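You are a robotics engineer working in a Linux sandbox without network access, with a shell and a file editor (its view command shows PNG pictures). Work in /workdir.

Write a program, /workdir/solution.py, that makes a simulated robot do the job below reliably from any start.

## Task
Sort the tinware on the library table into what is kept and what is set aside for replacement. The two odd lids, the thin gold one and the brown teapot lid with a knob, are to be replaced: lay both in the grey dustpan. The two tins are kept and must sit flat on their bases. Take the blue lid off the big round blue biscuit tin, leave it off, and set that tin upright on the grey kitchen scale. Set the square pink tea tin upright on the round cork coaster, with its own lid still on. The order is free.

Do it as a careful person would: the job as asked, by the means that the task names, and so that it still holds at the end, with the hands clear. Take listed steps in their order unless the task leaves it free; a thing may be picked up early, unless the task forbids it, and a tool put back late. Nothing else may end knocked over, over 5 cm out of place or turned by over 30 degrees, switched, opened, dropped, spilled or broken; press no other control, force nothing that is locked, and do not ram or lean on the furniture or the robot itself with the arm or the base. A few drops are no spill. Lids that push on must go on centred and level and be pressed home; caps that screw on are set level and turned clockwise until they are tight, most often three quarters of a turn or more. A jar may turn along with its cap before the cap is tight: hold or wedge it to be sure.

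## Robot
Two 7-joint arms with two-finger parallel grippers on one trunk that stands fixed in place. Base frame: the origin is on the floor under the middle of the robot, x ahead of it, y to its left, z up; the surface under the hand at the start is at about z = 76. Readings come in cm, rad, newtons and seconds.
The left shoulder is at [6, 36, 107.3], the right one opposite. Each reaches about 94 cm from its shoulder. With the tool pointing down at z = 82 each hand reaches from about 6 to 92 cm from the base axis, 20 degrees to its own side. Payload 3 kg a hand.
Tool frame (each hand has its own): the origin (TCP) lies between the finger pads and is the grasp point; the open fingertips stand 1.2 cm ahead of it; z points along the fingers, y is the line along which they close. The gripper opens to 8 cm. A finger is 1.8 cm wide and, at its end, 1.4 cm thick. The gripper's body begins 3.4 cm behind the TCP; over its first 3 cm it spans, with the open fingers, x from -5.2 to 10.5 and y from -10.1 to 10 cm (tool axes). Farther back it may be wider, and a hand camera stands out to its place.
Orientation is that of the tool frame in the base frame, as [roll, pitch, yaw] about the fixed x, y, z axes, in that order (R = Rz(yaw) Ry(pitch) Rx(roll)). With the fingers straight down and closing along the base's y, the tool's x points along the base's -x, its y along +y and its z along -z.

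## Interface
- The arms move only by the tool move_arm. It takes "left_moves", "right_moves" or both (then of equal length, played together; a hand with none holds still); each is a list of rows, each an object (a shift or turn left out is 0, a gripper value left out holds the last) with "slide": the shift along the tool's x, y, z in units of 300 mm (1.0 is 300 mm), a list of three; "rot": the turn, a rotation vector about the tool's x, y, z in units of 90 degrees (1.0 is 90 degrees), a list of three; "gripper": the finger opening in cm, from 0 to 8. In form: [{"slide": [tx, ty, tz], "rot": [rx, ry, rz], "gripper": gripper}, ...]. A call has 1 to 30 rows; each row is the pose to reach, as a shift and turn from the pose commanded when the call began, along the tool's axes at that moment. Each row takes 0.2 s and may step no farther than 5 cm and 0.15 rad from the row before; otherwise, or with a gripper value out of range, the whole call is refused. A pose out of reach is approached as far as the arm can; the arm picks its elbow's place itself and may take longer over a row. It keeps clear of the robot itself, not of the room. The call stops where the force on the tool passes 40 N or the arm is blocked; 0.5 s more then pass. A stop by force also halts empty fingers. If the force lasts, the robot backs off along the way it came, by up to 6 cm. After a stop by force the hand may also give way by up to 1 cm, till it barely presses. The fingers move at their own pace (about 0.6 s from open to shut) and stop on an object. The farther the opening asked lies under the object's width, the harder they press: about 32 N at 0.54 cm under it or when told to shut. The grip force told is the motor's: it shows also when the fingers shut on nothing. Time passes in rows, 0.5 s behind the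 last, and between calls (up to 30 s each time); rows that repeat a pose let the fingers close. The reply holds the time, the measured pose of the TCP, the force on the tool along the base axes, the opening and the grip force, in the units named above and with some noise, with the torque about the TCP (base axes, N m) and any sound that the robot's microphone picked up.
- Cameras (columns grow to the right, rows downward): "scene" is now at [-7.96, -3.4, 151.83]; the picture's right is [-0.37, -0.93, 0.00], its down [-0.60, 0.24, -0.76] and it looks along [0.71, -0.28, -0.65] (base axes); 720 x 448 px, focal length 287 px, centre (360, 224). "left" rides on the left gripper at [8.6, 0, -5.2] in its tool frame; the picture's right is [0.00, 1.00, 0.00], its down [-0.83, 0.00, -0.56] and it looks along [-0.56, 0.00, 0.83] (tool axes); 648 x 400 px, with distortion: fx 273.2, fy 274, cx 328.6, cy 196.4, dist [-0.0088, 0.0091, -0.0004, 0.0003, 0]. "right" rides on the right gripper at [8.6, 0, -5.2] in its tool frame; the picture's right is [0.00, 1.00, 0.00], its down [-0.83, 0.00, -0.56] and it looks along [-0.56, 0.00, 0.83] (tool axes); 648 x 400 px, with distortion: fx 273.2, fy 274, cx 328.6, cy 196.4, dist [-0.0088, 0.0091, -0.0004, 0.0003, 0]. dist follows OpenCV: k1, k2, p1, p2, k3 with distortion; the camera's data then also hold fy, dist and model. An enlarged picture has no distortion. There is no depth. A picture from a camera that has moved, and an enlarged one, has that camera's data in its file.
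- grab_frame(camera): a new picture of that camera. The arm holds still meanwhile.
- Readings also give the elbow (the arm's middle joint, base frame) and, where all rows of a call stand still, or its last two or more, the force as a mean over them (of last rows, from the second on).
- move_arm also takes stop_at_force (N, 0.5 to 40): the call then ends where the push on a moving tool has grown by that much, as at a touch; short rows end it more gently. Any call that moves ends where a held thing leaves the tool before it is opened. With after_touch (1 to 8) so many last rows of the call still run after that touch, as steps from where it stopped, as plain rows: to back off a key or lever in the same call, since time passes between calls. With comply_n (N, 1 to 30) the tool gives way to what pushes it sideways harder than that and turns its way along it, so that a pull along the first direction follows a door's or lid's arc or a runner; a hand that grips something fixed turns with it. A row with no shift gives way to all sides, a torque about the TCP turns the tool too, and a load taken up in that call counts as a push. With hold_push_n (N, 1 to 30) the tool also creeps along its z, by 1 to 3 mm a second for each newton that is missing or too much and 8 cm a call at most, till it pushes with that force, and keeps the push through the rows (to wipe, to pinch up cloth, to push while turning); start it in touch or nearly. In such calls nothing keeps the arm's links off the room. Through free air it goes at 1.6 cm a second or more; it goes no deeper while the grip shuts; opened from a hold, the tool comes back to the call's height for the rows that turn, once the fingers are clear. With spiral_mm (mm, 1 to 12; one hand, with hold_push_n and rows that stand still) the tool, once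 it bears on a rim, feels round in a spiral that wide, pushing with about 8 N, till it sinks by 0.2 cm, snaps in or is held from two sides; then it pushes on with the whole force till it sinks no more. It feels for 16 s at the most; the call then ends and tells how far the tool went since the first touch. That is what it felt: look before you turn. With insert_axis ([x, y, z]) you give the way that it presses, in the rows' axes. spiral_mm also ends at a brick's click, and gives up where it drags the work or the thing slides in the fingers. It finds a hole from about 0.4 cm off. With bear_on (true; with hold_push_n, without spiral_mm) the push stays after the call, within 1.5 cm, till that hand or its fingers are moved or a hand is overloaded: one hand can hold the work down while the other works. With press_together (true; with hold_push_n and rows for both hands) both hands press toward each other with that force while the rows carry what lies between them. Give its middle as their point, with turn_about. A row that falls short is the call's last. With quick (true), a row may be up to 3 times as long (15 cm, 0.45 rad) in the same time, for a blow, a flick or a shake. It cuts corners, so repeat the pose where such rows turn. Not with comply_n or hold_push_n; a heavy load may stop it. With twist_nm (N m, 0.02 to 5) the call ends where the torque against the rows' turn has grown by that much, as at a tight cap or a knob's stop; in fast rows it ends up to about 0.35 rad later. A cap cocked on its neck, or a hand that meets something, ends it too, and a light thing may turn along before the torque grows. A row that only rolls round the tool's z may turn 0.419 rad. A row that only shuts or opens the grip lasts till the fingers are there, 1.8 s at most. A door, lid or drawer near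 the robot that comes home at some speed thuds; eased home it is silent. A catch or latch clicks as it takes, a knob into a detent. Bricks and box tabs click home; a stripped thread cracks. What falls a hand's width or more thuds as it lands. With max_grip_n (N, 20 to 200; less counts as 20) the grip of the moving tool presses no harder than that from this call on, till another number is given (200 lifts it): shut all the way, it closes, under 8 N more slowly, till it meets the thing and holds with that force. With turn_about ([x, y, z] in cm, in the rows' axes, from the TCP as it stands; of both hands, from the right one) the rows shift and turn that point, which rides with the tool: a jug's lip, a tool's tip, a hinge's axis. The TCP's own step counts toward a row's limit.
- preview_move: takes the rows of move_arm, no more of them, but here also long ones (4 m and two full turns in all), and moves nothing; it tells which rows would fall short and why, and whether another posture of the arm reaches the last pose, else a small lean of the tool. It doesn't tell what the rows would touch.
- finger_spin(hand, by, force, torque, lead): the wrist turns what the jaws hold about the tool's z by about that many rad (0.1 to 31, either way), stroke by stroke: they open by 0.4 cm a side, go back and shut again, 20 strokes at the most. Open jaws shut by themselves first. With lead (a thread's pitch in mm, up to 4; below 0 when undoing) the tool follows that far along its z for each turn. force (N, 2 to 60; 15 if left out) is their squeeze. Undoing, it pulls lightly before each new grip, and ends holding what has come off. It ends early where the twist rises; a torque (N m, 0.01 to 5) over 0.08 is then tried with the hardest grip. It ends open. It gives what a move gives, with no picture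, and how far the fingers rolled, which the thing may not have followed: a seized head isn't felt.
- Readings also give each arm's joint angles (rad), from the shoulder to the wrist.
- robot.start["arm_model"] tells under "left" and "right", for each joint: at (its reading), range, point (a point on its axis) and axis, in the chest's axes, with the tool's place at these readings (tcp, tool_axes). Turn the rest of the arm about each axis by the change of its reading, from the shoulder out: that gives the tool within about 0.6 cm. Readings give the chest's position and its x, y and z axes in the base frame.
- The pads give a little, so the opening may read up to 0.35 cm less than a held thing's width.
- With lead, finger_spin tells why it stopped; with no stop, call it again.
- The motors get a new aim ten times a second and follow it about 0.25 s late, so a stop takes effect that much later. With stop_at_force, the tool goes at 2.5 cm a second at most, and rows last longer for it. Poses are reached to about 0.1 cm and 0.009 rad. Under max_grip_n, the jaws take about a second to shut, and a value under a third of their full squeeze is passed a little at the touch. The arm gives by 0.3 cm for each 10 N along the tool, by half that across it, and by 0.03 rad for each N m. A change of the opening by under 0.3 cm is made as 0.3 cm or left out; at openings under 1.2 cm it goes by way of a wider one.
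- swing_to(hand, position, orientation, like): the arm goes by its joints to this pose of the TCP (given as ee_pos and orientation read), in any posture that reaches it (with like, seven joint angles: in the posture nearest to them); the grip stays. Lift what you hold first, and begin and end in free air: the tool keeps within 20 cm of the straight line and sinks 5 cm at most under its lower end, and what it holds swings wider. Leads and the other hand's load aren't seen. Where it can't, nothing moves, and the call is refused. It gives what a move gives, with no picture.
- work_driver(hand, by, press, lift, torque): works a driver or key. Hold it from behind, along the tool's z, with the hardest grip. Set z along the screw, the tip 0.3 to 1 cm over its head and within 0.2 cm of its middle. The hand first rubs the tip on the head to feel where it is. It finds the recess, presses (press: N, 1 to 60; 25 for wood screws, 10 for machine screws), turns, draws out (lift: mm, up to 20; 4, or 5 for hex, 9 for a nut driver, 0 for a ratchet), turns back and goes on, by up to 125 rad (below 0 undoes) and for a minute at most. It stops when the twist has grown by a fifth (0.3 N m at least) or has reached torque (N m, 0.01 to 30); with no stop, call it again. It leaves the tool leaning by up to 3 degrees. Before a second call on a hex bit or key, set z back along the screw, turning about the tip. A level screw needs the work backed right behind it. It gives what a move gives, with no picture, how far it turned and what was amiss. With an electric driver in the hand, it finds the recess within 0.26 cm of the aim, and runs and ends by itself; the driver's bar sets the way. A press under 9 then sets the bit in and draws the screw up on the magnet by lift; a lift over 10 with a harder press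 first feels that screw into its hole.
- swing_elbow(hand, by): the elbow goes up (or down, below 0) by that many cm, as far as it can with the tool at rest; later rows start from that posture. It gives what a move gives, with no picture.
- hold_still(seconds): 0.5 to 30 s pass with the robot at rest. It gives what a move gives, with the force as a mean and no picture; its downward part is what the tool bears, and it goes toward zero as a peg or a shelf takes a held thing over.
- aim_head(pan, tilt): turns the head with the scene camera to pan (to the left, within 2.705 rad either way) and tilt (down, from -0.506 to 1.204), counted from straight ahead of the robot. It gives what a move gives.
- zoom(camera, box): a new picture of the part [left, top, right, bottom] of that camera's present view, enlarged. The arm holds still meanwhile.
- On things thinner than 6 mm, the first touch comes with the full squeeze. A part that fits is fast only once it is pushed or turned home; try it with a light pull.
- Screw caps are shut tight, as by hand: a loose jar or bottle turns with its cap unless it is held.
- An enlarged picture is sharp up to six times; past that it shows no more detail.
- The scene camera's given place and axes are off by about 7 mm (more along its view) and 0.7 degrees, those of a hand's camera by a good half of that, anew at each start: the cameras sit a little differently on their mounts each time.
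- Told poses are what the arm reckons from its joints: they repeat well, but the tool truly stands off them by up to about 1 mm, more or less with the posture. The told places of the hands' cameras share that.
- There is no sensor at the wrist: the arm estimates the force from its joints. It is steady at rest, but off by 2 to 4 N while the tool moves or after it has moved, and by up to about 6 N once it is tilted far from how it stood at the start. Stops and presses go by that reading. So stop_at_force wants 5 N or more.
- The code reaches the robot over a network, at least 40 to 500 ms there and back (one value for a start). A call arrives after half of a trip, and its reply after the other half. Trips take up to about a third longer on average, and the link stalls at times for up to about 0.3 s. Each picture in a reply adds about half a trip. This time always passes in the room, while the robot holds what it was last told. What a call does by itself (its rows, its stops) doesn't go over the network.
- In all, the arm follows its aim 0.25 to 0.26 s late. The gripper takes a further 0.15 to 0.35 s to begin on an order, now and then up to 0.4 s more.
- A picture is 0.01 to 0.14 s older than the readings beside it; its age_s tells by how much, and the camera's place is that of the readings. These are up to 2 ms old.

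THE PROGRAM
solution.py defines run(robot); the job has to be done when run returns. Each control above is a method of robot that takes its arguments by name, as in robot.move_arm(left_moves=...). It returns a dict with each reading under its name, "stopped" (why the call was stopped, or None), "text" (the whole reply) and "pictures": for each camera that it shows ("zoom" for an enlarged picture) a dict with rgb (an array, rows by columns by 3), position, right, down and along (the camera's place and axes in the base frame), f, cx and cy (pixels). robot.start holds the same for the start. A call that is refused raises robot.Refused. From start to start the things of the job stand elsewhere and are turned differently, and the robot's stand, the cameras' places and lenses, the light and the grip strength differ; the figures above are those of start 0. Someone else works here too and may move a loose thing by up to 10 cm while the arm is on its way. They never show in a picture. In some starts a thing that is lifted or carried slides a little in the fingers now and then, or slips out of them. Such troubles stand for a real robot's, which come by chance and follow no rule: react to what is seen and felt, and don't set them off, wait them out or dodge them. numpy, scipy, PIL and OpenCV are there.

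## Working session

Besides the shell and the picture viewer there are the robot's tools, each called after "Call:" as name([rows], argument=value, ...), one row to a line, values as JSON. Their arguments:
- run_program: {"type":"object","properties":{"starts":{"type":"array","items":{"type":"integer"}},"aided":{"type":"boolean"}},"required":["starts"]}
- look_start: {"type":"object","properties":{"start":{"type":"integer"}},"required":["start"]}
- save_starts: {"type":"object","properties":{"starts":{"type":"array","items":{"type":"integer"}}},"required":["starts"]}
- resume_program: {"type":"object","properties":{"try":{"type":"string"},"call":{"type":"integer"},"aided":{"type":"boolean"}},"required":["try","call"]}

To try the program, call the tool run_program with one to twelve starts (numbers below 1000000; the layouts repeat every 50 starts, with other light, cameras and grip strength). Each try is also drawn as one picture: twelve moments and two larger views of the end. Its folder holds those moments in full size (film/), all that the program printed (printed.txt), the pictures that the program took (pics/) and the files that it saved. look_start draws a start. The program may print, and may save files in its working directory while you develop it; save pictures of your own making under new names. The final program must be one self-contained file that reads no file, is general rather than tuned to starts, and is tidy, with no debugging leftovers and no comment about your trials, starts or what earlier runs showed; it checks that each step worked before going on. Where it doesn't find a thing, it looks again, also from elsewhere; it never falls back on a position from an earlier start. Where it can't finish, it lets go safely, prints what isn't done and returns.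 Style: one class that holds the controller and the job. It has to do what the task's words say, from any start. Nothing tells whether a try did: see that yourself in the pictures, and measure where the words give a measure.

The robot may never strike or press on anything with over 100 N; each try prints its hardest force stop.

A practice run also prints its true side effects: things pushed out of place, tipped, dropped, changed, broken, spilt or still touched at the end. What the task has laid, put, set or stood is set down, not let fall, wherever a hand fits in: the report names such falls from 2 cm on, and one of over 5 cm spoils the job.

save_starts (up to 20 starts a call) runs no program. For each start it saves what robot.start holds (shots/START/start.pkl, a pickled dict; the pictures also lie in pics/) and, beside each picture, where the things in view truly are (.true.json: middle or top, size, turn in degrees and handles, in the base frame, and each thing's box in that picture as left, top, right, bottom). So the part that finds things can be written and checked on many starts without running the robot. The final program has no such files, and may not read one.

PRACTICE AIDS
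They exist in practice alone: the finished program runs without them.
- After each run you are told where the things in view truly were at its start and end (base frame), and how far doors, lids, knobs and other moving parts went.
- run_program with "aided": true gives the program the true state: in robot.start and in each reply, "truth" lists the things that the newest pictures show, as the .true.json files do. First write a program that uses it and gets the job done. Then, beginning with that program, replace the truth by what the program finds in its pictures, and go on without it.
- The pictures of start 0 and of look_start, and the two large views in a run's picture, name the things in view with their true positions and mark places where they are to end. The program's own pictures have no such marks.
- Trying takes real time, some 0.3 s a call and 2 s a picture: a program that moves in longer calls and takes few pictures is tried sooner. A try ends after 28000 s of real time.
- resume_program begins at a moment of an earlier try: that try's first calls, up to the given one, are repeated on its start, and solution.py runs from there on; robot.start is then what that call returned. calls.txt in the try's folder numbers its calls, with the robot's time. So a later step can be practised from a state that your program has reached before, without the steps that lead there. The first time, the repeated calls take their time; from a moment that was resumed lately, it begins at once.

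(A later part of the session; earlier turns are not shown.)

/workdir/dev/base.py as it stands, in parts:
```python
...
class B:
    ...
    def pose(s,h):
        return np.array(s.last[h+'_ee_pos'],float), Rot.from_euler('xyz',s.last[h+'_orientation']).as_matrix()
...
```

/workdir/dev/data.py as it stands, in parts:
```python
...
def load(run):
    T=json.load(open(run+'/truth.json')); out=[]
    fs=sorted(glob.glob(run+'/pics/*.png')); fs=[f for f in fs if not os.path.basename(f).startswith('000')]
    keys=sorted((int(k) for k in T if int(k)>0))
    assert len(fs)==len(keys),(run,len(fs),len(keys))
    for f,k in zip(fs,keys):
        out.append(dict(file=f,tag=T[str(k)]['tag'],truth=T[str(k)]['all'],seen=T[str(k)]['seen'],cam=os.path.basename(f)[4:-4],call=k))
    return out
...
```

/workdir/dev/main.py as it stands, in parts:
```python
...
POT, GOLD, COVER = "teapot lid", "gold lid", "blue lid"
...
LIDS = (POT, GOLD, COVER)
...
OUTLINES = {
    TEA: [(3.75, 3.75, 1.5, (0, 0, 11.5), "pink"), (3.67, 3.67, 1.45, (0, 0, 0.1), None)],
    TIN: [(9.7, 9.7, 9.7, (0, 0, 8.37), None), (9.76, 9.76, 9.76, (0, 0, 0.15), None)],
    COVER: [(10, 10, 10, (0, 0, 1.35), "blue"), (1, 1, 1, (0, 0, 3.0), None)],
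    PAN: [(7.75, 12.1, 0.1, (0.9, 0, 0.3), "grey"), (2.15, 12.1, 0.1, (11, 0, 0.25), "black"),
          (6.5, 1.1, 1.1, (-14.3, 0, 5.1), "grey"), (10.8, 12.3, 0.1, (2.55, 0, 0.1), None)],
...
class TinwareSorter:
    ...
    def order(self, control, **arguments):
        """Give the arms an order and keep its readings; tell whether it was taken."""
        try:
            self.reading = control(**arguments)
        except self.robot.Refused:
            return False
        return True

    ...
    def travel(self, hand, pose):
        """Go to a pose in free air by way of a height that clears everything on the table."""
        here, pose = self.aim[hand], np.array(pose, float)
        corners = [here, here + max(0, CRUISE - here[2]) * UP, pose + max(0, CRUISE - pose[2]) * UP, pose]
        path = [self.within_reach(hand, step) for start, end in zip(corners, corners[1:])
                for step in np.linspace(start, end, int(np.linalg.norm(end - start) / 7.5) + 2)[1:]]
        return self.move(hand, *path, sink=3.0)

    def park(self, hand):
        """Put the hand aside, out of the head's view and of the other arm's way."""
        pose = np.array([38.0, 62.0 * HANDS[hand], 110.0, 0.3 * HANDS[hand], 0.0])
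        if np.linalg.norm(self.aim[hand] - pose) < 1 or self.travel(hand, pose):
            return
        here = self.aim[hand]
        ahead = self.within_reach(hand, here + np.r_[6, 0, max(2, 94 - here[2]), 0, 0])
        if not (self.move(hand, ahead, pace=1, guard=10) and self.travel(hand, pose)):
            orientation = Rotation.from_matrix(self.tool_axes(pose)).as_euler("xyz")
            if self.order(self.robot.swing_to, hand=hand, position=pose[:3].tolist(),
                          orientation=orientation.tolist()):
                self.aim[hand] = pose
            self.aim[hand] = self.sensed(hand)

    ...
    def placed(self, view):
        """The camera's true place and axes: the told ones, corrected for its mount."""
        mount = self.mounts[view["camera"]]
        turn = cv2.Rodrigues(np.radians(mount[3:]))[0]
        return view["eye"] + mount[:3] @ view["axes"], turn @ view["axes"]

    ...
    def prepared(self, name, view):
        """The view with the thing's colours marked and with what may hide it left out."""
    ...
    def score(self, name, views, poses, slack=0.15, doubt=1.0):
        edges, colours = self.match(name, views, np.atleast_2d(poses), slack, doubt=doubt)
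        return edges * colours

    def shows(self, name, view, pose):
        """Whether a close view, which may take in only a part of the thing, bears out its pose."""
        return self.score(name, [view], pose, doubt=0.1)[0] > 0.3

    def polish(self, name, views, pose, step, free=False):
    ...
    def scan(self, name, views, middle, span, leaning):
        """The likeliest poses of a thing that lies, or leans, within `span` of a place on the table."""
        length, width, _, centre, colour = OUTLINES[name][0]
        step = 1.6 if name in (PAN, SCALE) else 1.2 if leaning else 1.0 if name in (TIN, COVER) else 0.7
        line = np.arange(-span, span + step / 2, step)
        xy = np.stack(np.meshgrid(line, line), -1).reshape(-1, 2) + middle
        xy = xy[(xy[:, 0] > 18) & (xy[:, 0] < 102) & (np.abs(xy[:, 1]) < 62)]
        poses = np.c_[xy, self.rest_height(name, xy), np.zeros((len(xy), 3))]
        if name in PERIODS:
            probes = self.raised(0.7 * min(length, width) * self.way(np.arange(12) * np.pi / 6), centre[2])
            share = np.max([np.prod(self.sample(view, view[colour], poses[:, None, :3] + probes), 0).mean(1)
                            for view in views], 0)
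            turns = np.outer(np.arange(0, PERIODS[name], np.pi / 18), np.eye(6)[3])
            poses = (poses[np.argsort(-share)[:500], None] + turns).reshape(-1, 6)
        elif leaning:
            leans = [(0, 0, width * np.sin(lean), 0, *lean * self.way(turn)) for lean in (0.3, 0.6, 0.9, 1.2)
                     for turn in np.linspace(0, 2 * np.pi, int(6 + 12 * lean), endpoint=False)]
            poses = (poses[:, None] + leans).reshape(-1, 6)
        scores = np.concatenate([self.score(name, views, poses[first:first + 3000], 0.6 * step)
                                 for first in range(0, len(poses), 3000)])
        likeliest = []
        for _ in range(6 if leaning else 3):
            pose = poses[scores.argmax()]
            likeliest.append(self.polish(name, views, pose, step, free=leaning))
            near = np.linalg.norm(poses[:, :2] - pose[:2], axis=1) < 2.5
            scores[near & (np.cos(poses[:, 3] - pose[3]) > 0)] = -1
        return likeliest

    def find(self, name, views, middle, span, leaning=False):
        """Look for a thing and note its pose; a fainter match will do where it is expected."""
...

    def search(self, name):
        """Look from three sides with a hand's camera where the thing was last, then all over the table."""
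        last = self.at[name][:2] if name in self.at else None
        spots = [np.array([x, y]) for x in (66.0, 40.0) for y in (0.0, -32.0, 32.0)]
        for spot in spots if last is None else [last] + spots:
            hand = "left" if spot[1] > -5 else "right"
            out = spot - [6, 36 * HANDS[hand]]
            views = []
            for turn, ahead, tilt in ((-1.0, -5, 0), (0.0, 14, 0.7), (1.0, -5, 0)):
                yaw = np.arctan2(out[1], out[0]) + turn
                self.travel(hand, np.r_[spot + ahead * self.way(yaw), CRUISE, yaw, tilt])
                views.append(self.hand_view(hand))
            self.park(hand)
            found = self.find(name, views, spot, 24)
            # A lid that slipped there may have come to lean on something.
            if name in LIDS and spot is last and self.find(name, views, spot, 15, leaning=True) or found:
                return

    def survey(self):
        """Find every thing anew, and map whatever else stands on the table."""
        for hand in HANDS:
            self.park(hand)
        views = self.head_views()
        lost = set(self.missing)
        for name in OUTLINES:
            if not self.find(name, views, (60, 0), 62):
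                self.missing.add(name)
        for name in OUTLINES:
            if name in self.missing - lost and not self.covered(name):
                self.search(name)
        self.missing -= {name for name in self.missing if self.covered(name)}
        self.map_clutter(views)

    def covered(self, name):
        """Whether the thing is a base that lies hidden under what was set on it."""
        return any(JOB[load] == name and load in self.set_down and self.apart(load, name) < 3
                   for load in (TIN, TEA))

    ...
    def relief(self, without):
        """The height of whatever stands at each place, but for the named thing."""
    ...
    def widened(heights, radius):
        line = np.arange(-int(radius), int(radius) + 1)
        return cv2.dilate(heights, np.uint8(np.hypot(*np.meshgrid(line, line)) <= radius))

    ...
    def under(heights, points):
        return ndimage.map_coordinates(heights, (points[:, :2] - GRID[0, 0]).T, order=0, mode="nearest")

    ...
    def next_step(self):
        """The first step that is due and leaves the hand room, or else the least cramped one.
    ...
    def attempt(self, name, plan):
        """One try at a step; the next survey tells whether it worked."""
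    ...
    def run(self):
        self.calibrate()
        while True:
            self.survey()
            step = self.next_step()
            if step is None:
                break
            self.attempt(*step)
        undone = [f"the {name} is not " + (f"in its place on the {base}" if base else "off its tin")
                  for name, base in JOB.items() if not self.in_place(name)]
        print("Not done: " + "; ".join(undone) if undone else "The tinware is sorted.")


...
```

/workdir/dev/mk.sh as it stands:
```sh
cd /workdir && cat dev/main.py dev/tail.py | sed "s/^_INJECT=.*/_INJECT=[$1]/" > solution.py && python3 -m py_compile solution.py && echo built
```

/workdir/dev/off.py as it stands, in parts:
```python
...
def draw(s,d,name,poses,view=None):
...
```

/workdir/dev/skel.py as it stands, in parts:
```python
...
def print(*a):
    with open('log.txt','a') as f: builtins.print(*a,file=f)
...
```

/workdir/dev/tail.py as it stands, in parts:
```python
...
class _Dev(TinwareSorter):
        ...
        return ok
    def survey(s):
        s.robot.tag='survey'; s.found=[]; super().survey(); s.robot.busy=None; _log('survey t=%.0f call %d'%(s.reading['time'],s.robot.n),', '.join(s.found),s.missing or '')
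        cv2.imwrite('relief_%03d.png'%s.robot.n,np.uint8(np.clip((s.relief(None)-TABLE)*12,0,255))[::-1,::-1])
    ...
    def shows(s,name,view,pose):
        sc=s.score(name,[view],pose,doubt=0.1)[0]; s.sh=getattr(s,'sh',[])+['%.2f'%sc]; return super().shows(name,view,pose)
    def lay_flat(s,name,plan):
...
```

```bash
cd /workdir && ls runs/026_start102 | head -30; ls runs/026_start102/film; grep -n "call 9[0-3]" runs/026_start102/log.txt | cut -c1-300; sed -n 86,94p runs/026_start102/calls.txt | cut -c1-200; python3 - <<'E'
import json,glob,numpy as np
for k in range(20):
    T={}
    for f in glob.glob(f'shots/{k}/pics/*scene.true.json'):
        d=json.load(open(f)); 
        d=d if isinstance(d,list) else d.get('things',d)
        for t in d:
            n=t['name']
            if n in('dustpan','wax tin lid','teapot lid','biscuit tin','tea tin','coaster','kitchen scale pan'):
                if n=='dustpan' and 'top' not in t: continue
                p=t.get('top',t.get('centre')); T[n]=(np.round(p).astype(int).tolist(),round(t['yaw']))
    print(k,*[f"{n[:6]}{T[n][0] if n in T else None}{T[n][1] if n in('dustpan',) and n in T else ''}" for n in('dustpan','wax tin lid','teapot lid','biscuit tin','tea tin','coaster','kitchen scale pan')])
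E
```

```text
calls.txt
film
film.png
log.txt
pics
plan_022.pkl
plan_044.pkl
plan_045.pkl
plan_125.pkl
plan_138.pkl
plan_150.pkl
plan_178.pkl
plan_192.pkl
plan_193.pkl
plan_214.pkl
plan_215.pkl
plan_234.pkl
plan_235.pkl
plan_254.pkl
plan_255.pkl
plan_268.pkl
plan_269.pkl
plan_289.pkl
plan_311.pkl
plan_318.pkl
plan_325.pkl
plan_332.pkl
plan_339.pkl
plan_346.pkl
printed.txt
00_0s.png
01_32s.png
02_72s.png
03_102s.png
04_128s.png
05_195s.png
06_248s.png
07_354s.png
08_440s.png
09_547s.png
10_760s.png
11_818s.png
31:  STOP left {'sink': 3.0} at [70.94, 33.78, 102.92, -0.53, 0.26] to [67.5, 31.9, 102.0, -0.07, 0.7] stopped in row 9 (left hand): the force on the tool passed its limit at 57 N (the readings are from after the stop); the commanded pose is now the measured one call 91 survey
32:  STOP left {'sink': 3.0} at [62.99, 28.15, 101.44, 0.92, -0.06] to [63.02, 27.98, 102.0, 0.93, 0.0] time: 201.1 left_ee_pos: [62.99, 28.15, 101.44] left_orientation: [3.114, 0.061, -2.225] left_contact_force: [0.1, -0.4, 0.0] left_moment: [0.15, 0.15, -0.09] left_width: 8.01 left_grip_force: 0.1
86 185.2 s move_arm
87 185.3 s grab_frame
88 189.3 s move_arm
89 195.3 s move_arm
90 195.3 s grab_frame
91 197.6 s move_arm
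92 197.7 s grab_frame
93 201.1 s move_arm
94 201.2 s grab_frame
0 dustpa[34, -41, 76]92 wax ti[45, 19, 85] teapot[57, -12, 78] biscui[52, 20, 80] tea ti[37, -18, 82] coaste[54, 1, 76] kitche[85, 9, 78]
1 dustpa[40, -37, 76]96 wax ti[50, 19, 85] teapot[65, -12, 78] biscui[57, 20, 80] tea ti[34, 12, 82] coaste[60, 2, 76] kitche[90, 9, 78]
2 dustpa[42, -37, 76]-90 wax ti[50, 9, 85] teapot[69, -20, 78] biscui[57, 10, 80] tea ti[36, 7, 82] coaste[65, -7, 76] kitche[90, -1, 78]
3 dustpa[38, -37, 76]-91 wax ti[45, 14, 85] teapot[56, -14, 78] biscui[52, 15, 80] tea ti[35, -5, 82] coaste[60, -2, 76] kitche[85, 4, 78]
4 dustpa[42, -27, 76]-90 wax ti[50, 19, 85] teapot[67, -12, 78] biscui[57, 20, 80] tea ti[42, 4, 82] coaste[66, 2, 76] kitche[90, 9, 78]
5 dustpa[36, -24, 76]-93 wax ti[45, 19, 85] teapot[61, -12, 78] biscui[52, 20, 80] tea ti[33, 14, 82] coaste[61, 0, 76] kitche[85, 9, 78]
6 dustpa[32, -27, 76]-90 wax ti[40, 19, 85] teapot[53, -12, 78] biscui[47, 20, 80] tea ti[34, 2, 82] coaste[48, 2, 76] kitche[80, 9, 78]
7 dustpa[42, -41, 76]-86 wax ti[50, 9, 85] teapot[64, -21, 78] biscui[57, 10, 80] tea ti[38, -3, 82] coaste[67, -9, 76] kitche[90, -1, 78]
8 dustpa[42, -27, 76]-90 wax ti[50, 19, 85] teapot[68, -12, 78] biscui[57, 20, 80] tea ti[33, 2, 82] coaste[65, 2, 76] kitche[90, 9, 78]
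9 dustpa[37, -32, 76]-90 wax ti[45, 14, 85] teapot[58, -17, 78] biscui[52, 15, 80] tea ti[45, -3, 82] coaste[59, -6, 76] kitche[85, 4, 78]
10 dustpa[37, -32, 76]-90 wax ti[45, 14, 85] teapot[56, -18, 78] biscui[52, 15, 80] tea ti[29, -3, 82] coaste[60, -5, 76] kitche[85, 4, 78]
11 dustpa[36, -32, 76]95 wax ti[45, 14, 85] teapot[58, -17, 78] biscui[52, 15, 80] tea ti[33, -2, 82] coaste[60, -3, 76] kitche[85, 4, 78]
12 dustpa[39, -31, 76]95 wax ti[50, 29, 85] teapot[67, -1, 78] biscui[57, 30, 80] tea ti[49, -2, 82] coaste[63, 13, 76] kitche[90, 19, 78]
13 dustpa[39, -35, 76]89 wax ti[50, 19, 85] teapot[67, -11, 78] biscui[57, 20, 80] tea ti[52, 3, 82] coaste[70, 2, 76] kitche[90, 9, 78]
14 dustpa[37, -37, 76]-90 wax ti[45, 9, 85] teapot[65, -22, 78] biscui[52, 10, 80] tea ti[34, -4, 82] coaste[57, -9, 76] kitche[85, -1, 78]
15 dustpa[38, -31, 76]91 wax ti[50, 19, 85] teapot[55, -6, 78] biscui[57, 20, 80] tea ti[39, -10, 82] coaste[69, 2, 76] kitche[90, 9, 78]
16 dustpa[39, -34, 76]91 wax ti[50, 9, 85] teapot[67, -21, 78] biscui[57, 10, 80] tea ti[38, -9, 82] coaste[66, -7, 76] kitche[90, -1, 78]
17 dustpa[42, -37, 76]-90 wax ti[50, 9, 85] teapot[68, -21, 78] biscui[57, 10, 80] tea ti[50, -10, 82] coaste[67, -9, 76] kitche[90, -1, 78]
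18 dustpa[34, -30, 76]86 wax ti[45, 19, 85] teapot[64, -12, 78] biscui[52, 20, 80] tea ti[34, 11, 82] coaste[52, -9, 76] kitche[85, 9, 78]
19 dustpa[35, -33, 76]88 wax ti[45, 19, 85] teapot[55, -12, 78] biscui[52, 20, 80] tea ti[35, 4, 82] coaste[59, 1, 76] kitche[85, 9, 78]
```

View /workdir/runs/026_start102/film.png

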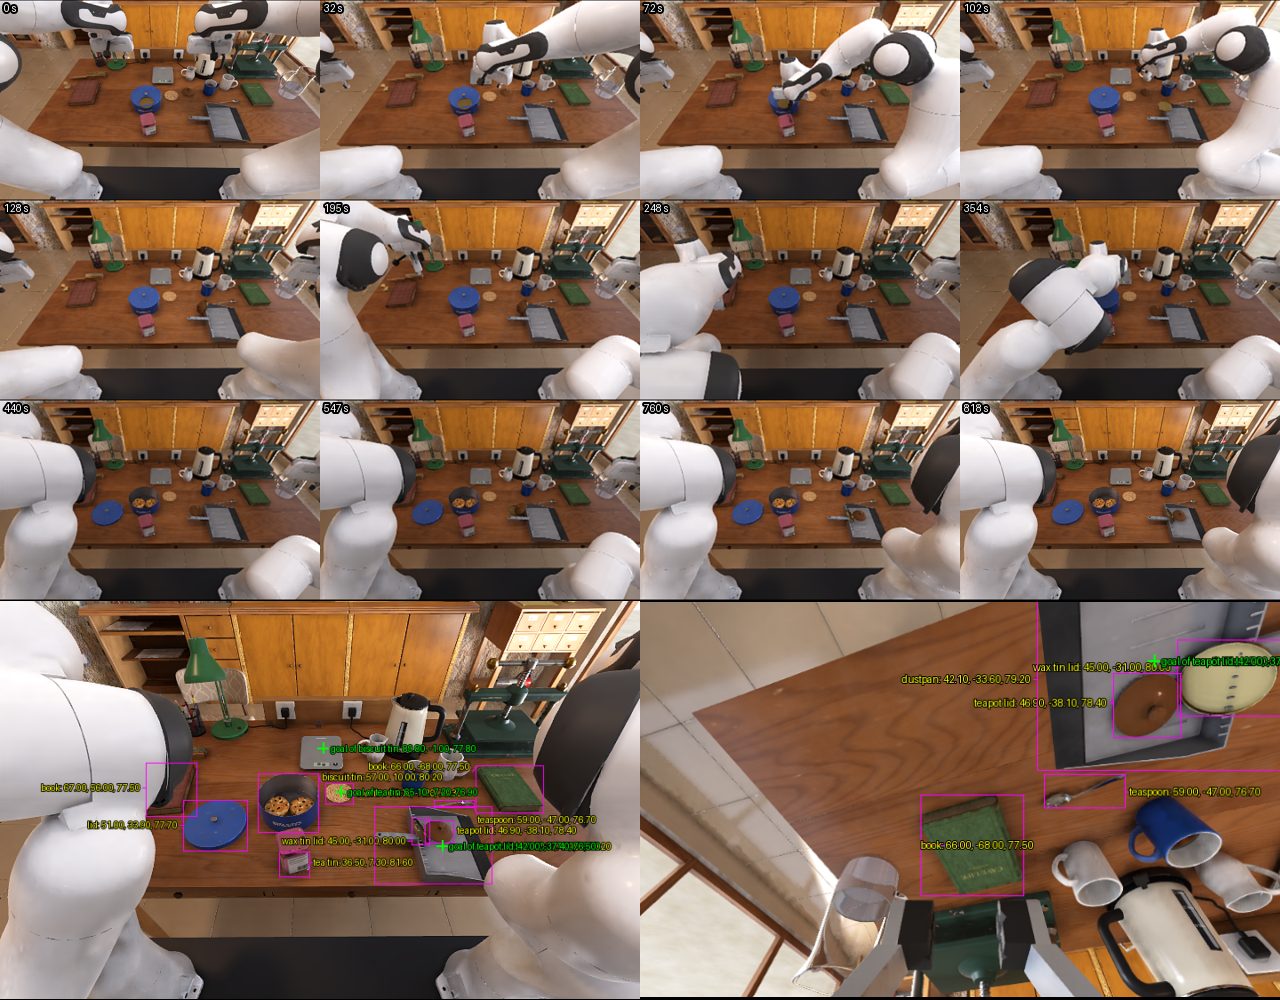

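```bash
cd /workdir && python3 - <<'E'
import cv2,numpy as np,glob,pickle
a=cv2.imread('runs/026_start102/film/05_195s.png'); b=cv2.imread('runs/026_start102/film/06_248s.png')
print(a.shape)
cv2.imwrite('/tmp/v.png',np.hstack([a,b]))
for f in sorted(glob.glob('runs/026_start102/view_*.pkl')):
    n=int(f[-7:-4])
    if 70<n<120:
        d=pickle.load(open(f,'rb')); r=d['reading']; h=d['hand']
        print(n,h,np.round(d['aim'][h],2),np.round(r[h+'_joint angles'],2),r[h+'_elbow'])
m=None
E
python3 - <<'E'
import pickle
d=pickle.load(open('/workdir/shots/0/start.pkl','rb'))
for j in d['arm_model']['left']['joints'] if 'joints' in d['arm_model']['left'] else d['arm_model']['left']: print(j)
E
```

```text
(400, 640, 3)
71 right [ 6.737e+01 -2.964e+01  1.020e+02  1.000e-01  7.000e-01] [-0.21  0.93  0.63  0.88 -0.37  2.14  0.2 ] [35.71, -37.32, 120.79]
73 right [ 52.93 -35.36 102.     1.1   -0.  ] [-0.79 -0.24  0.78  2.4   0.22  0.92 -1.25] [8.81, -30.58, 139.4]
76 left [ 65.85   5.   102.    -1.54  -0.  ] [ 0.45  0.43  0.03  1.61 -0.01  1.1  -1.06] [24.41, 26.81, 132.6]
78 left [ 61.65   3.08 102.    -0.62   0.64] [ 0.58  1.1  -0.1   0.44  0.03  2.24 -0.11] [33.1, 19.3, 114.38]
80 left [ 61.52  -2.22 102.     0.46   0.  ] [ 0.81  0.44 -0.24  1.61  0.12  1.11  1.  ] [21.7, 22.4, 132.52]
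83 right [ 63.03 -27.98 102.    -0.93   0.  ] [-1.84 -0.39  1.89  2.01  0.42  1.05  0.78] [17.38, -24.3, 135.59]
85 right [ 6.75e+01 -3.19e+01  1.02e+02  7.00e-02  7.00e-01] [-2.66 -1.    2.26  0.88  0.52  2.18 -0.28] [35.1, -28.09, 119.9]
87 right [ 63.58 -36.38 102.     1.07   0.  ] [-2.16 -0.26  2.1   2.03  0.26  0.99 -1.25] [18.6, -29.88, 136.81]
90 left [ 63.58  36.37 102.    -1.07   0.  ] [ 0.98  0.25 -1.03  2.03  0.25  1.   -1.25] [18.49, 30.12, 136.91]
92 left [ 70.94  33.78 102.92  -0.53   0.26] [ 0.82  0.71 -1.    1.48  0.36  1.42 -0.7 ] [27.4, 23.19, 128.41]
94 left [ 6.2990e+01  2.8150e+01  1.0144e+02  9.2000e-01 -6.0000e-02] [ 1.43  0.63 -1.43  2.01  0.63  1.1   0.63] [16.92, 17.91, 132.18]
99 left [ 4.1070e+01  5.0700e+00  1.0091e+02 -1.8200e+00  2.0000e-02] [ 2.53  0.53 -1.87  2.37  0.58  1.04 -1.52] [-0.8, 21.59, 135.8]
101 left [ 48.42  -8.9  101.98  -0.81   0.7 ] [ 1.25  1.08 -1.04  0.84  0.66  2.23 -0.33] [22.09, 9.8, 118.38]
103 left [ 35.09  -0.93 102.01   0.19   0.  ] [ 2.5   1.04 -1.84  2.31  1.01  1.4   0.36] [-10.22, 14.0, 125.21]
106 right [ 36.82 -28.14 101.99  -0.88  -0.  ] [-2.24  0.84  2.48  2.81 -0.54  1.11  1.57] [-1.78, -54.19, 133.31]
108 right [ 53.9  -30.36 102.01   0.12   0.7 ] [-0.88  0.66  1.22  1.76 -0.4   1.86  0.4 ] [25.69, -47.7, 130.62]
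110 right [ 37.81 -36.5  102.     1.12   0.  ] [-2.07  1.23  2.15  2.76 -0.92  1.45 -0.36] [-1.62, -64.09, 122.21]
113 left [ 37.8   36.49 102.    -1.12   0.  ] [ 2.38  0.88 -2.4   2.8   0.6   1.16 -1.62] [-5.12, 17.69, 132.0]
115 left [ 53.9   30.36 101.98  -0.12   0.7 ] [ 1.15  0.76 -1.31  1.74  0.46  1.9  -0.47] [22.81, 17.92, 128.6]
117 left [ 36.83  28.14 102.     0.88   0.  ] [ 2.23  1.32 -2.12  2.74  0.97  1.54  0.31] [-6.39, 8.3, 119.39]
at
range
point
axis
slides
tcp
tool_axes
```

View /tmp/v.png

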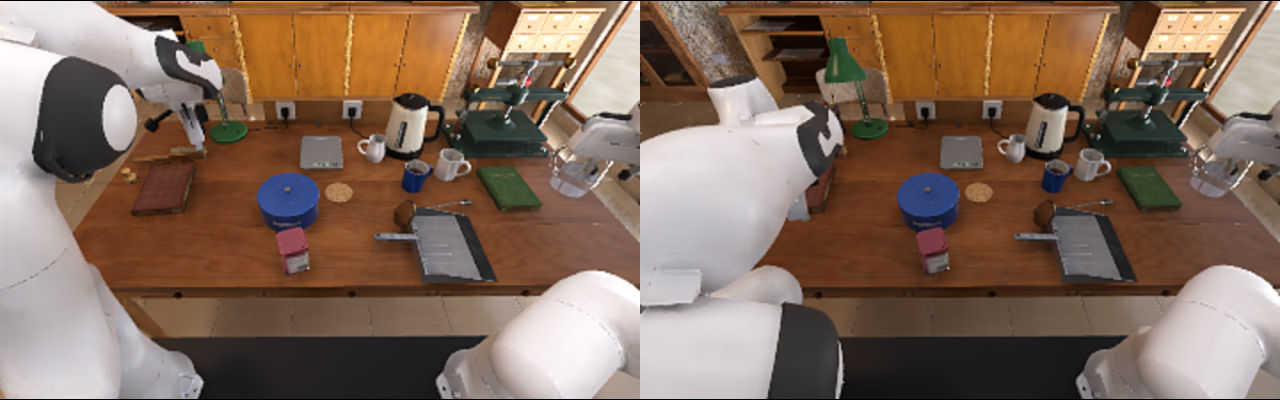

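```bash
cd /workdir && python3 - <<'E'
import json,glob,numpy as np
for k in (2,6,12):
    T={}
    for f in glob.glob(f'shots/{k}/pics/*.true.json'):
        d=json.load(open(f)); d=d if isinstance(d,list) else d.get('things',d)
        for t in d: T[t['name']+str(np.round(t.get('centre',t.get('top'))[:2]))]=t
    print(k)
    for n,t in T.items():
        if t.get('size',[0,0,0])[-1]>8: print('  ',t['name'],t.get('centre',t.get('top')),t.get('size'),t.get('foot_top_z'),t['yaw'])
E
cat runs/026_start102/printed.txt | tail -5; ls shots/6/pics
```

```text
2
   dustpan [42.0, -37.0, 76.5] [14.3, 20.2] None -90.0
   biscuit tin [57.0, 10.0, 80.2] [19.6, 19.6, 8.5] [76.0, 84.5] -90.0
   kitchen scale pan [89.8, -1.0, 77.8] [14.6, 14.0] None -90.0
   tea tin [36.5, 7.3, 81.6] [7.4, 7.4, 11.3] [76.0, 87.3] -162.0
   mug [69.0, -36.0, 80.7] [11.6, 7.8, 9.5] [76.0, 85.5] -70.0
   mug [74.0, -50.0, 80.7] [11.6, 7.8, 9.5] [76.0, 85.5] -120.0
   milk jug [85.0, -21.0, 81.0] [11.5, 7.5, 10.0] [76.0, 86.0] 90.0
6
   dustpan [32.0, -27.0, 76.5] [14.3, 20.2] None -90.0
   biscuit tin [47.0, 20.0, 80.2] [19.6, 19.6, 8.5] [76.0, 84.5] -90.0
   kitchen scale pan [79.8, 9.0, 77.8] [14.6, 14.0] None -90.0
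   tea tin [33.8, 1.9, 81.6] [7.4, 7.4, 11.3] [76.0, 87.3] 67.0
   mug [59.0, -26.0, 80.7] [11.6, 7.8, 9.5] [76.0, 85.5] -70.0
   mug [64.0, -40.0, 80.7] [11.6, 7.8, 9.5] [76.0, 85.5] -120.0
   milk jug [75.0, -11.0, 81.0] [11.5, 7.5, 10.0] [76.0, 86.0] 90.0
12
   dustpan [39.2, -31.2, 76.5] [14.3, 20.2] None 95.0
   biscuit tin [57.0, 30.0, 80.2] [19.6, 19.6, 8.5] [76.0, 84.5] -90.0
   kitchen scale pan [89.8, 19.0, 77.8] [14.6, 14.0] None -90.0
   tea tin [48.7, -2.5, 81.6] [7.4, 7.4, 11.3] [76.0, 87.3] 171.0
   mug [69.0, -16.0, 80.7] [11.6, 7.8, 9.5] [76.0, 85.5] -70.0
   mug [74.0, -30.0, 80.7] [11.6, 7.8, 9.5] [76.0, 85.5] -120.0
   milk jug [85.0, -1.0, 81.0] [11.5, 7.5, 10.0] [76.0, 86.0] 90.0
Not done: the gold lid is not in its place on the dustpan; the biscuit tin is not in its place on the scale; the tea tin is not in its place on the coaster
000_left.json
000_left.png
000_left.true.json
000_right.json
000_right.png
000_right.true.json
000_scene.json
000_scene.png
000_scene.true.json
```

View /workdir/shots/6/pics/000_scene.png

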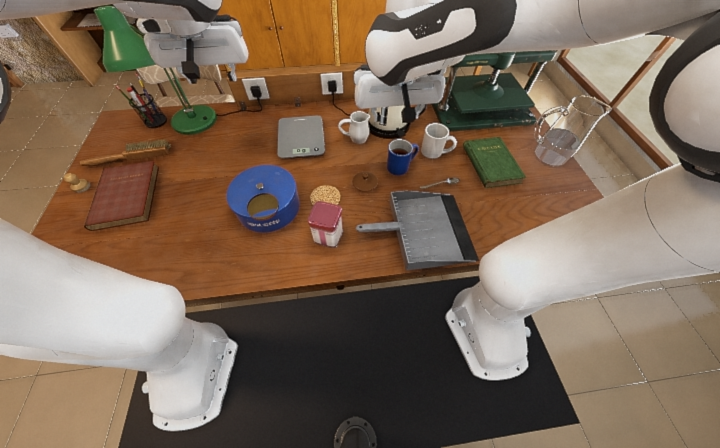

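```bash
cd /workdir && ls runs/026_start105/view_* | tr '\n' ' ' | sed 's/runs.026_start105.//g'; python3 - <<'E'
import sys; sys.path.insert(0,'dev')
from off import *
ims=[]
for n in (170,184,198,251):
    s,d=load('runs/026_start105/view_%03d.pkl'%n); print(n,d['tag'],np.round(d['aim'][d['hand']],2),np.round(s.at[POT],2),d['truth'][POT])
    ims.append(draw(s,d,POT,[s.at[POT]]))
cv2.imwrite('/tmp/v.png',np.vstack([np.hstack(ims[:2]),np.hstack(ims[2:])]))
E
```

```text
view_026.pkl view_028.pkl view_033.pkl view_036.pkl view_049.pkl view_051.pkl view_054.pkl view_066.pkl view_068.pkl view_070.pkl view_086.pkl view_088.pkl view_090.pkl view_096.pkl view_098.pkl view_106.pkl view_108.pkl view_113.pkl view_129.pkl view_131.pkl view_134.pkl view_150.pkl view_152.pkl view_155.pkl view_165.pkl view_167.pkl view_170.pkl view_179.pkl view_181.pkl view_184.pkl view_193.pkl view_195.pkl view_198.pkl view_207.pkl view_209.pkl view_220.pkl view_222.pkl view_228.pkl view_231.pkl view_244.pkl view_246.pkl view_251.pkl view_260.pkl view_262.pkl view_267.pkl view_270.pkl view_272.pkl view_284.pkl view_291.pkl view_298.pkl view_305.pkl view_312.pkl view_319.pkl view_326.pkl 170 approach teapot lid [ 53.54 -20.7   79.61  -0.26  -0.  ] [ 53.53 -20.7   76.    -0.42   0.     0.  ] [ 53.5        -20.6         76.           1.20427718   0.        ]
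184 approach teapot lid [ 53.59 -20.67  79.81   0.26  -0.4 ] [ 53.59 -20.67  76.    -0.42   0.     0.  ] [ 53.5        -20.6         76.           1.20427718   0.        ]
198 approach teapot lid [ 53.61 -20.65  79.8    0.    -0.4 ] [ 53.61 -20.66  76.    -0.42   0.     0.  ] [ 53.5        -20.6         76.           1.20427718   0.        ]
251 approach gold lid [44.27 -6.47 77.54  0.   -0.  ] [ 53.61 -20.66  76.    -0.42   0.     0.  ] [ 53.5        -20.6         76.           1.20427718   0.        ]
```

View /tmp/v.png

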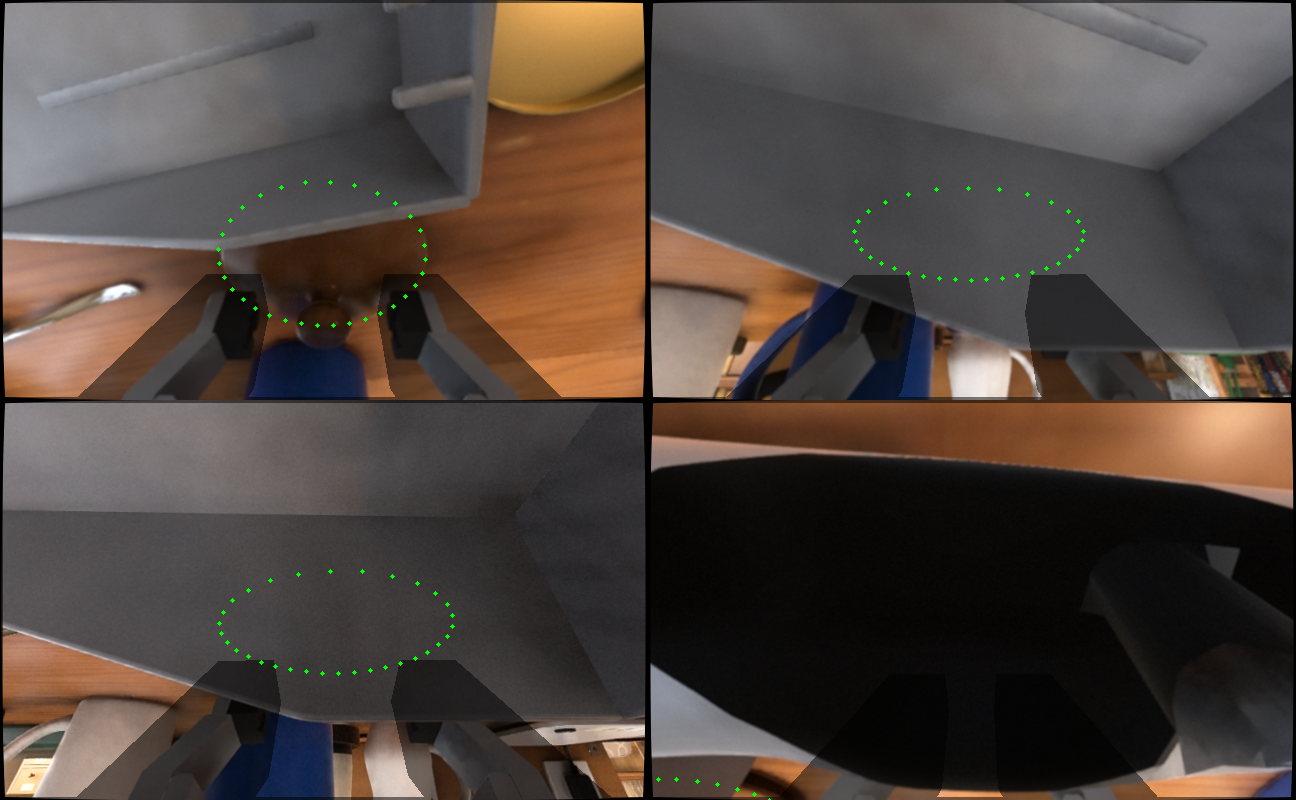

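```bash
cd /workdir && python3 - <<'E'
import pickle,glob,numpy as np
for run in sorted(glob.glob('runs/025_*'))[:6]+sorted(glob.glob('runs/026_*')):
    out=[]
    for f in sorted(glob.glob(run+'/plan_*.pkl')):
        r=pickle.load(open(f,'rb'))['reading']; t=tuple(int(x) for x in (r['left_elbow'][1],r['left_elbow'][2],-r['right_elbow'][1],r['right_elbow'][2]))
        if t not in out: out.append(t)
    print(run[5:],*out[:9])
E
```

```text
025_start107 (39, 138, 34, 139) (39, 138, 30, 139) (39, 138, 29, 139) (37, 138, 29, 139) (34, 139, 29, 139)
025_start110 (38, 138, 34, 139) (38, 138, 31, 139) (36, 139, 31, 139) (39, 138, 31, 139)
025_start111 (38, 138, 34, 139) (42, 137, 34, 139) (45, 135, 34, 139)
025_start117 (40, 137, 34, 139) (40, 137, 32, 139) (40, 137, 33, 139) (40, 137, 53, 130) (38, 138, 53, 130)
025_start52 (39, 138, 34, 139) (39, 138, 32, 139) (38, 138, 31, 139) (38, 138, 29, 139) (36, 139, 29, 139) (32, 139, 29, 139)
025_start55 (38, 138, 36, 138) (38, 138, 34, 139) (38, 138, 36, 139) (36, 139, 36, 139) (36, 138, 36, 139) (36, 138, 32, 139)
026_start102 (38, 138, 35, 139) (38, 138, 31, 139) (22, 136, 53, 130) (22, 136, 52, 130) (21, 136, 52, 130) (21, 136, 58, 125) (22, 136, 54, 129) (21, 136, 54, 129) (21, 136, 25, 138)
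026_start104 (38, 138, 35, 139) (38, 138, 32, 139) (38, 138, 34, 139) (39, 138, 30, 139) (39, 138, 25, 138) (46, 135, 25, 138) (44, 136, 25, 138) (43, 136, 25, 138) (43, 136, 24, 137)
026_start105 (37, 138, 35, 139) (39, 138, 35, 139) (42, 137, 30, 139) (42, 137, 53, 130) (42, 137, 53, 129) (41, 137, 53, 129) (44, 136, 53, 129) (44, 136, 54, 128) (44, 136, 54, 129)
026_start116 (40, 138, 35, 139) (41, 137, 35, 139) (44, 136, 35, 139) (44, 136, 34, 139) (53, 129, 34, 139) (51, 132, 34, 139)
```

```bash
cd /workdir && cp dev/main.py dev/main_026.py && python3 - <<'E'
s=open('dev/main.py').read()
def rep(a,b):
    global s
    assert s.count(a)==1,(s.count(a),a)
    s=s.replace(a,b)
rep('''        if np.linalg.norm(self.aim[hand] - pose) < 1 or self.travel(hand, pose):
            return
''','''        if np.linalg.norm(self.aim[hand] - pose) < 1 or self.travel(hand, pose):
            if abs(self.reading[hand + "_elbow"][1]) < 26:
                self.order(self.robot.swing_elbow, hand=hand, by=5)
            return
''')
rep('''        """Whether a close view, which may take in only a part of the thing, bears out its pose."""
        return self.score(name, [view], pose, doubt=0.1)[0] > 0.3
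''','''        """Whether a close view bears out the thing's pose, as far as it can be seen from there."""
        sight = np.linspace(self.placed(view)[0], pose[:3] + OUTLINES[name][0][3], 30)
        hidden = (sight[:, 2] < self.under(self.widened(self.relief(name), 1), sight) - 0.3).any()
        return self.score(name, [view], pose, doubt=0.1)[0] > 0.3 or hidden
''')
rep('''            poses = (poses[:, None] + leans).reshape(-1, 6)
''','''            perches = [(0, 0, height, 0, 0, 0) for height in (0, 2, 4, 6)]
            poses = (poses[:, None] + (leans + perches)).reshape(-1, 6)
''')
rep('''    def search(self, name):
        """Look from three sides with a hand's camera where the thing was last, then all over the table."""
        last = self.at[name][:2] if name in self.at else None
        spots = [np.array([x, y]) for x in (66.0, 40.0) for y in (0.0, -32.0, 32.0)]
        for spot in spots if last is None else [last] + spots:
''','''    def search(self, name, last):
        """Look from three sides with a hand's camera where the thing was last, then all over the table."""
        spots = [np.array([x, y]) for x in (54.0, 38.0) for y in (0.0, -28.0, 28.0)]
        for spot in spots if last is None else [last] + spots:
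''')
rep("((-1.0, -5, 0), (0.0, 14, 0.7), (1.0, -5, 0))","((-1.0, -5, 0), (0.0, 6, 0.4), (1.0, -5, 0))")
rep('''            found = self.find(name, views, spot, 24)
            # A lid that slipped there may have come to lean on something.
            if name in LIDS and spot is last and self.find(name, views, spot, 15, leaning=True) or found:
                return

    def survey(self):
        """Find every thing anew, and map whatever else stands on the table."""
''','''            self.find(name, views, spot, 24 if spot is last else 38)
            if name in LIDS and spot is last:
                # A lid that slipped there may have come to lean on something.
                self.find(name, views, spot, 15, leaning=True)
            if name not in self.missing:
                return

    def survey(self, astray=None):
        """Find every thing anew, the one that went astray from near by, and map all else on the table."""
''')
rep('''        lost = set(self.missing)
''','''        lost, last = set(self.missing), {name: pose[:2] for name, pose in self.at.items()}
''')
rep('''            if name in self.missing - lost and not self.covered(name):
                self.search(name)
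''','''            if name == astray or name in self.missing - lost and not self.covered(name):
                self.search(name, last.get(name))
''')
rep('''        while True:
            self.survey()
            step = self.next_step()
            if step is None:
                break
            self.attempt(*step)
''','''        self.survey()
        for name, plan in iter(self.next_step, None):
            self.attempt(name, plan)
            self.survey(astray=name if name in LIDS and name not in self.set_down else None)
''')
open('dev/main.py','w').write(s)
t=open('dev/tail.py').read()
t=t.replace("def survey(s):","def survey(s,astray=None):").replace("super().survey();","super().survey(astray);")
t=t.replace("s.sh=getattr(s,'sh',[])+['%.2f'%sc]; return super().shows(name,view,pose)","ok=super().shows(name,view,pose); s.sh=getattr(s,'sh',[])+['%.2f'%sc+('H' if ok and sc<=0.3 else '')]; return ok")
open('dev/tail.py','w').write(t)
E
cat > dev/t_hidden.py <<'E'
import sys; sys.path.insert(0,'/workdir/dev')
from off import *
import collections
C=collections.Counter()
for f in sorted(glob.glob('/workdir/runs/025_*/view_*.pkl'))+sorted(glob.glob('/workdir/runs/026_start105/view_*.pkl')):
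    d=pickle.load(open(f,'rb'))
    if not d['tag'].startswith('approach'): continue
    s,d=load(f); name=d['tag'][9:]; pose=s.at[name]; view=d['view']
    sight=np.linspace(s.placed(view)[0],pose[:3]+OUTLINES[name][0][3],30)
    h=(sight[:,2]<s.under(s.widened(s.relief(name),1),sight)-0.3).any()
    C[name,bool(h)]+=1
    if h: print(f[14:],name,'%.2f'%s.score(name,[s.prepared(name,view)],pose,doubt=0.1)[0],np.round(d['aim'][d['hand']],1))
print(C)
E
python3 dev/t_hidden.py
```

```text
026_start105/view_152.pkl teapot lid 0.10 [ 52.6 -21.   85.8   0.   -0.4]
026_start105/view_155.pkl teapot lid -0.00 [ 53.6 -20.7  79.8   0.   -0.4]
026_start105/view_170.pkl teapot lid 0.17 [ 53.5 -20.7  79.6  -0.3  -0. ]
026_start105/view_184.pkl teapot lid -0.00 [ 53.6 -20.7  79.8   0.3  -0.4]
026_start105/view_198.pkl teapot lid -0.00 [ 53.6 -20.7  79.8   0.   -0.4]
026_start105/view_209.pkl gold lid 0.49 [ 49.2 -11.7  83.4   1.6   0. ]
026_start105/view_251.pkl gold lid 0.01 [44.3 -6.5 77.5  0.  -0. ]
026_start105/view_284.pkl blue lid 0.14 [49.5 30.2 93.2  0.3  0. ]
026_start105/view_291.pkl blue lid 0.14 [49.5 30.2 93.2  0.8 -0. ]
026_start105/view_305.pkl blue lid 0.15 [49.5 30.2 93.2  1.3  0. ]
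026_start105/view_319.pkl blue lid 0.12 [49.5 30.2 93.2  1.6 -0. ]
026_start105/view_326.pkl blue lid 0.13 [49.5 30.2 93.2  0.3 -0. ]
Counter({('gold lid', False): 77, ('teapot lid', False): 57, ('blue lid', False): 41, ('tea tin', False): 39, ('biscuit tin', False): 36, ('teapot lid', True): 5, ('blue lid', True): 5, ('gold lid', True): 2})
```

```bash
cd /workdir && sh dev/mk.sh "'EDGE',GOLD,POT,COVER,TIN"
```

```text
built
```

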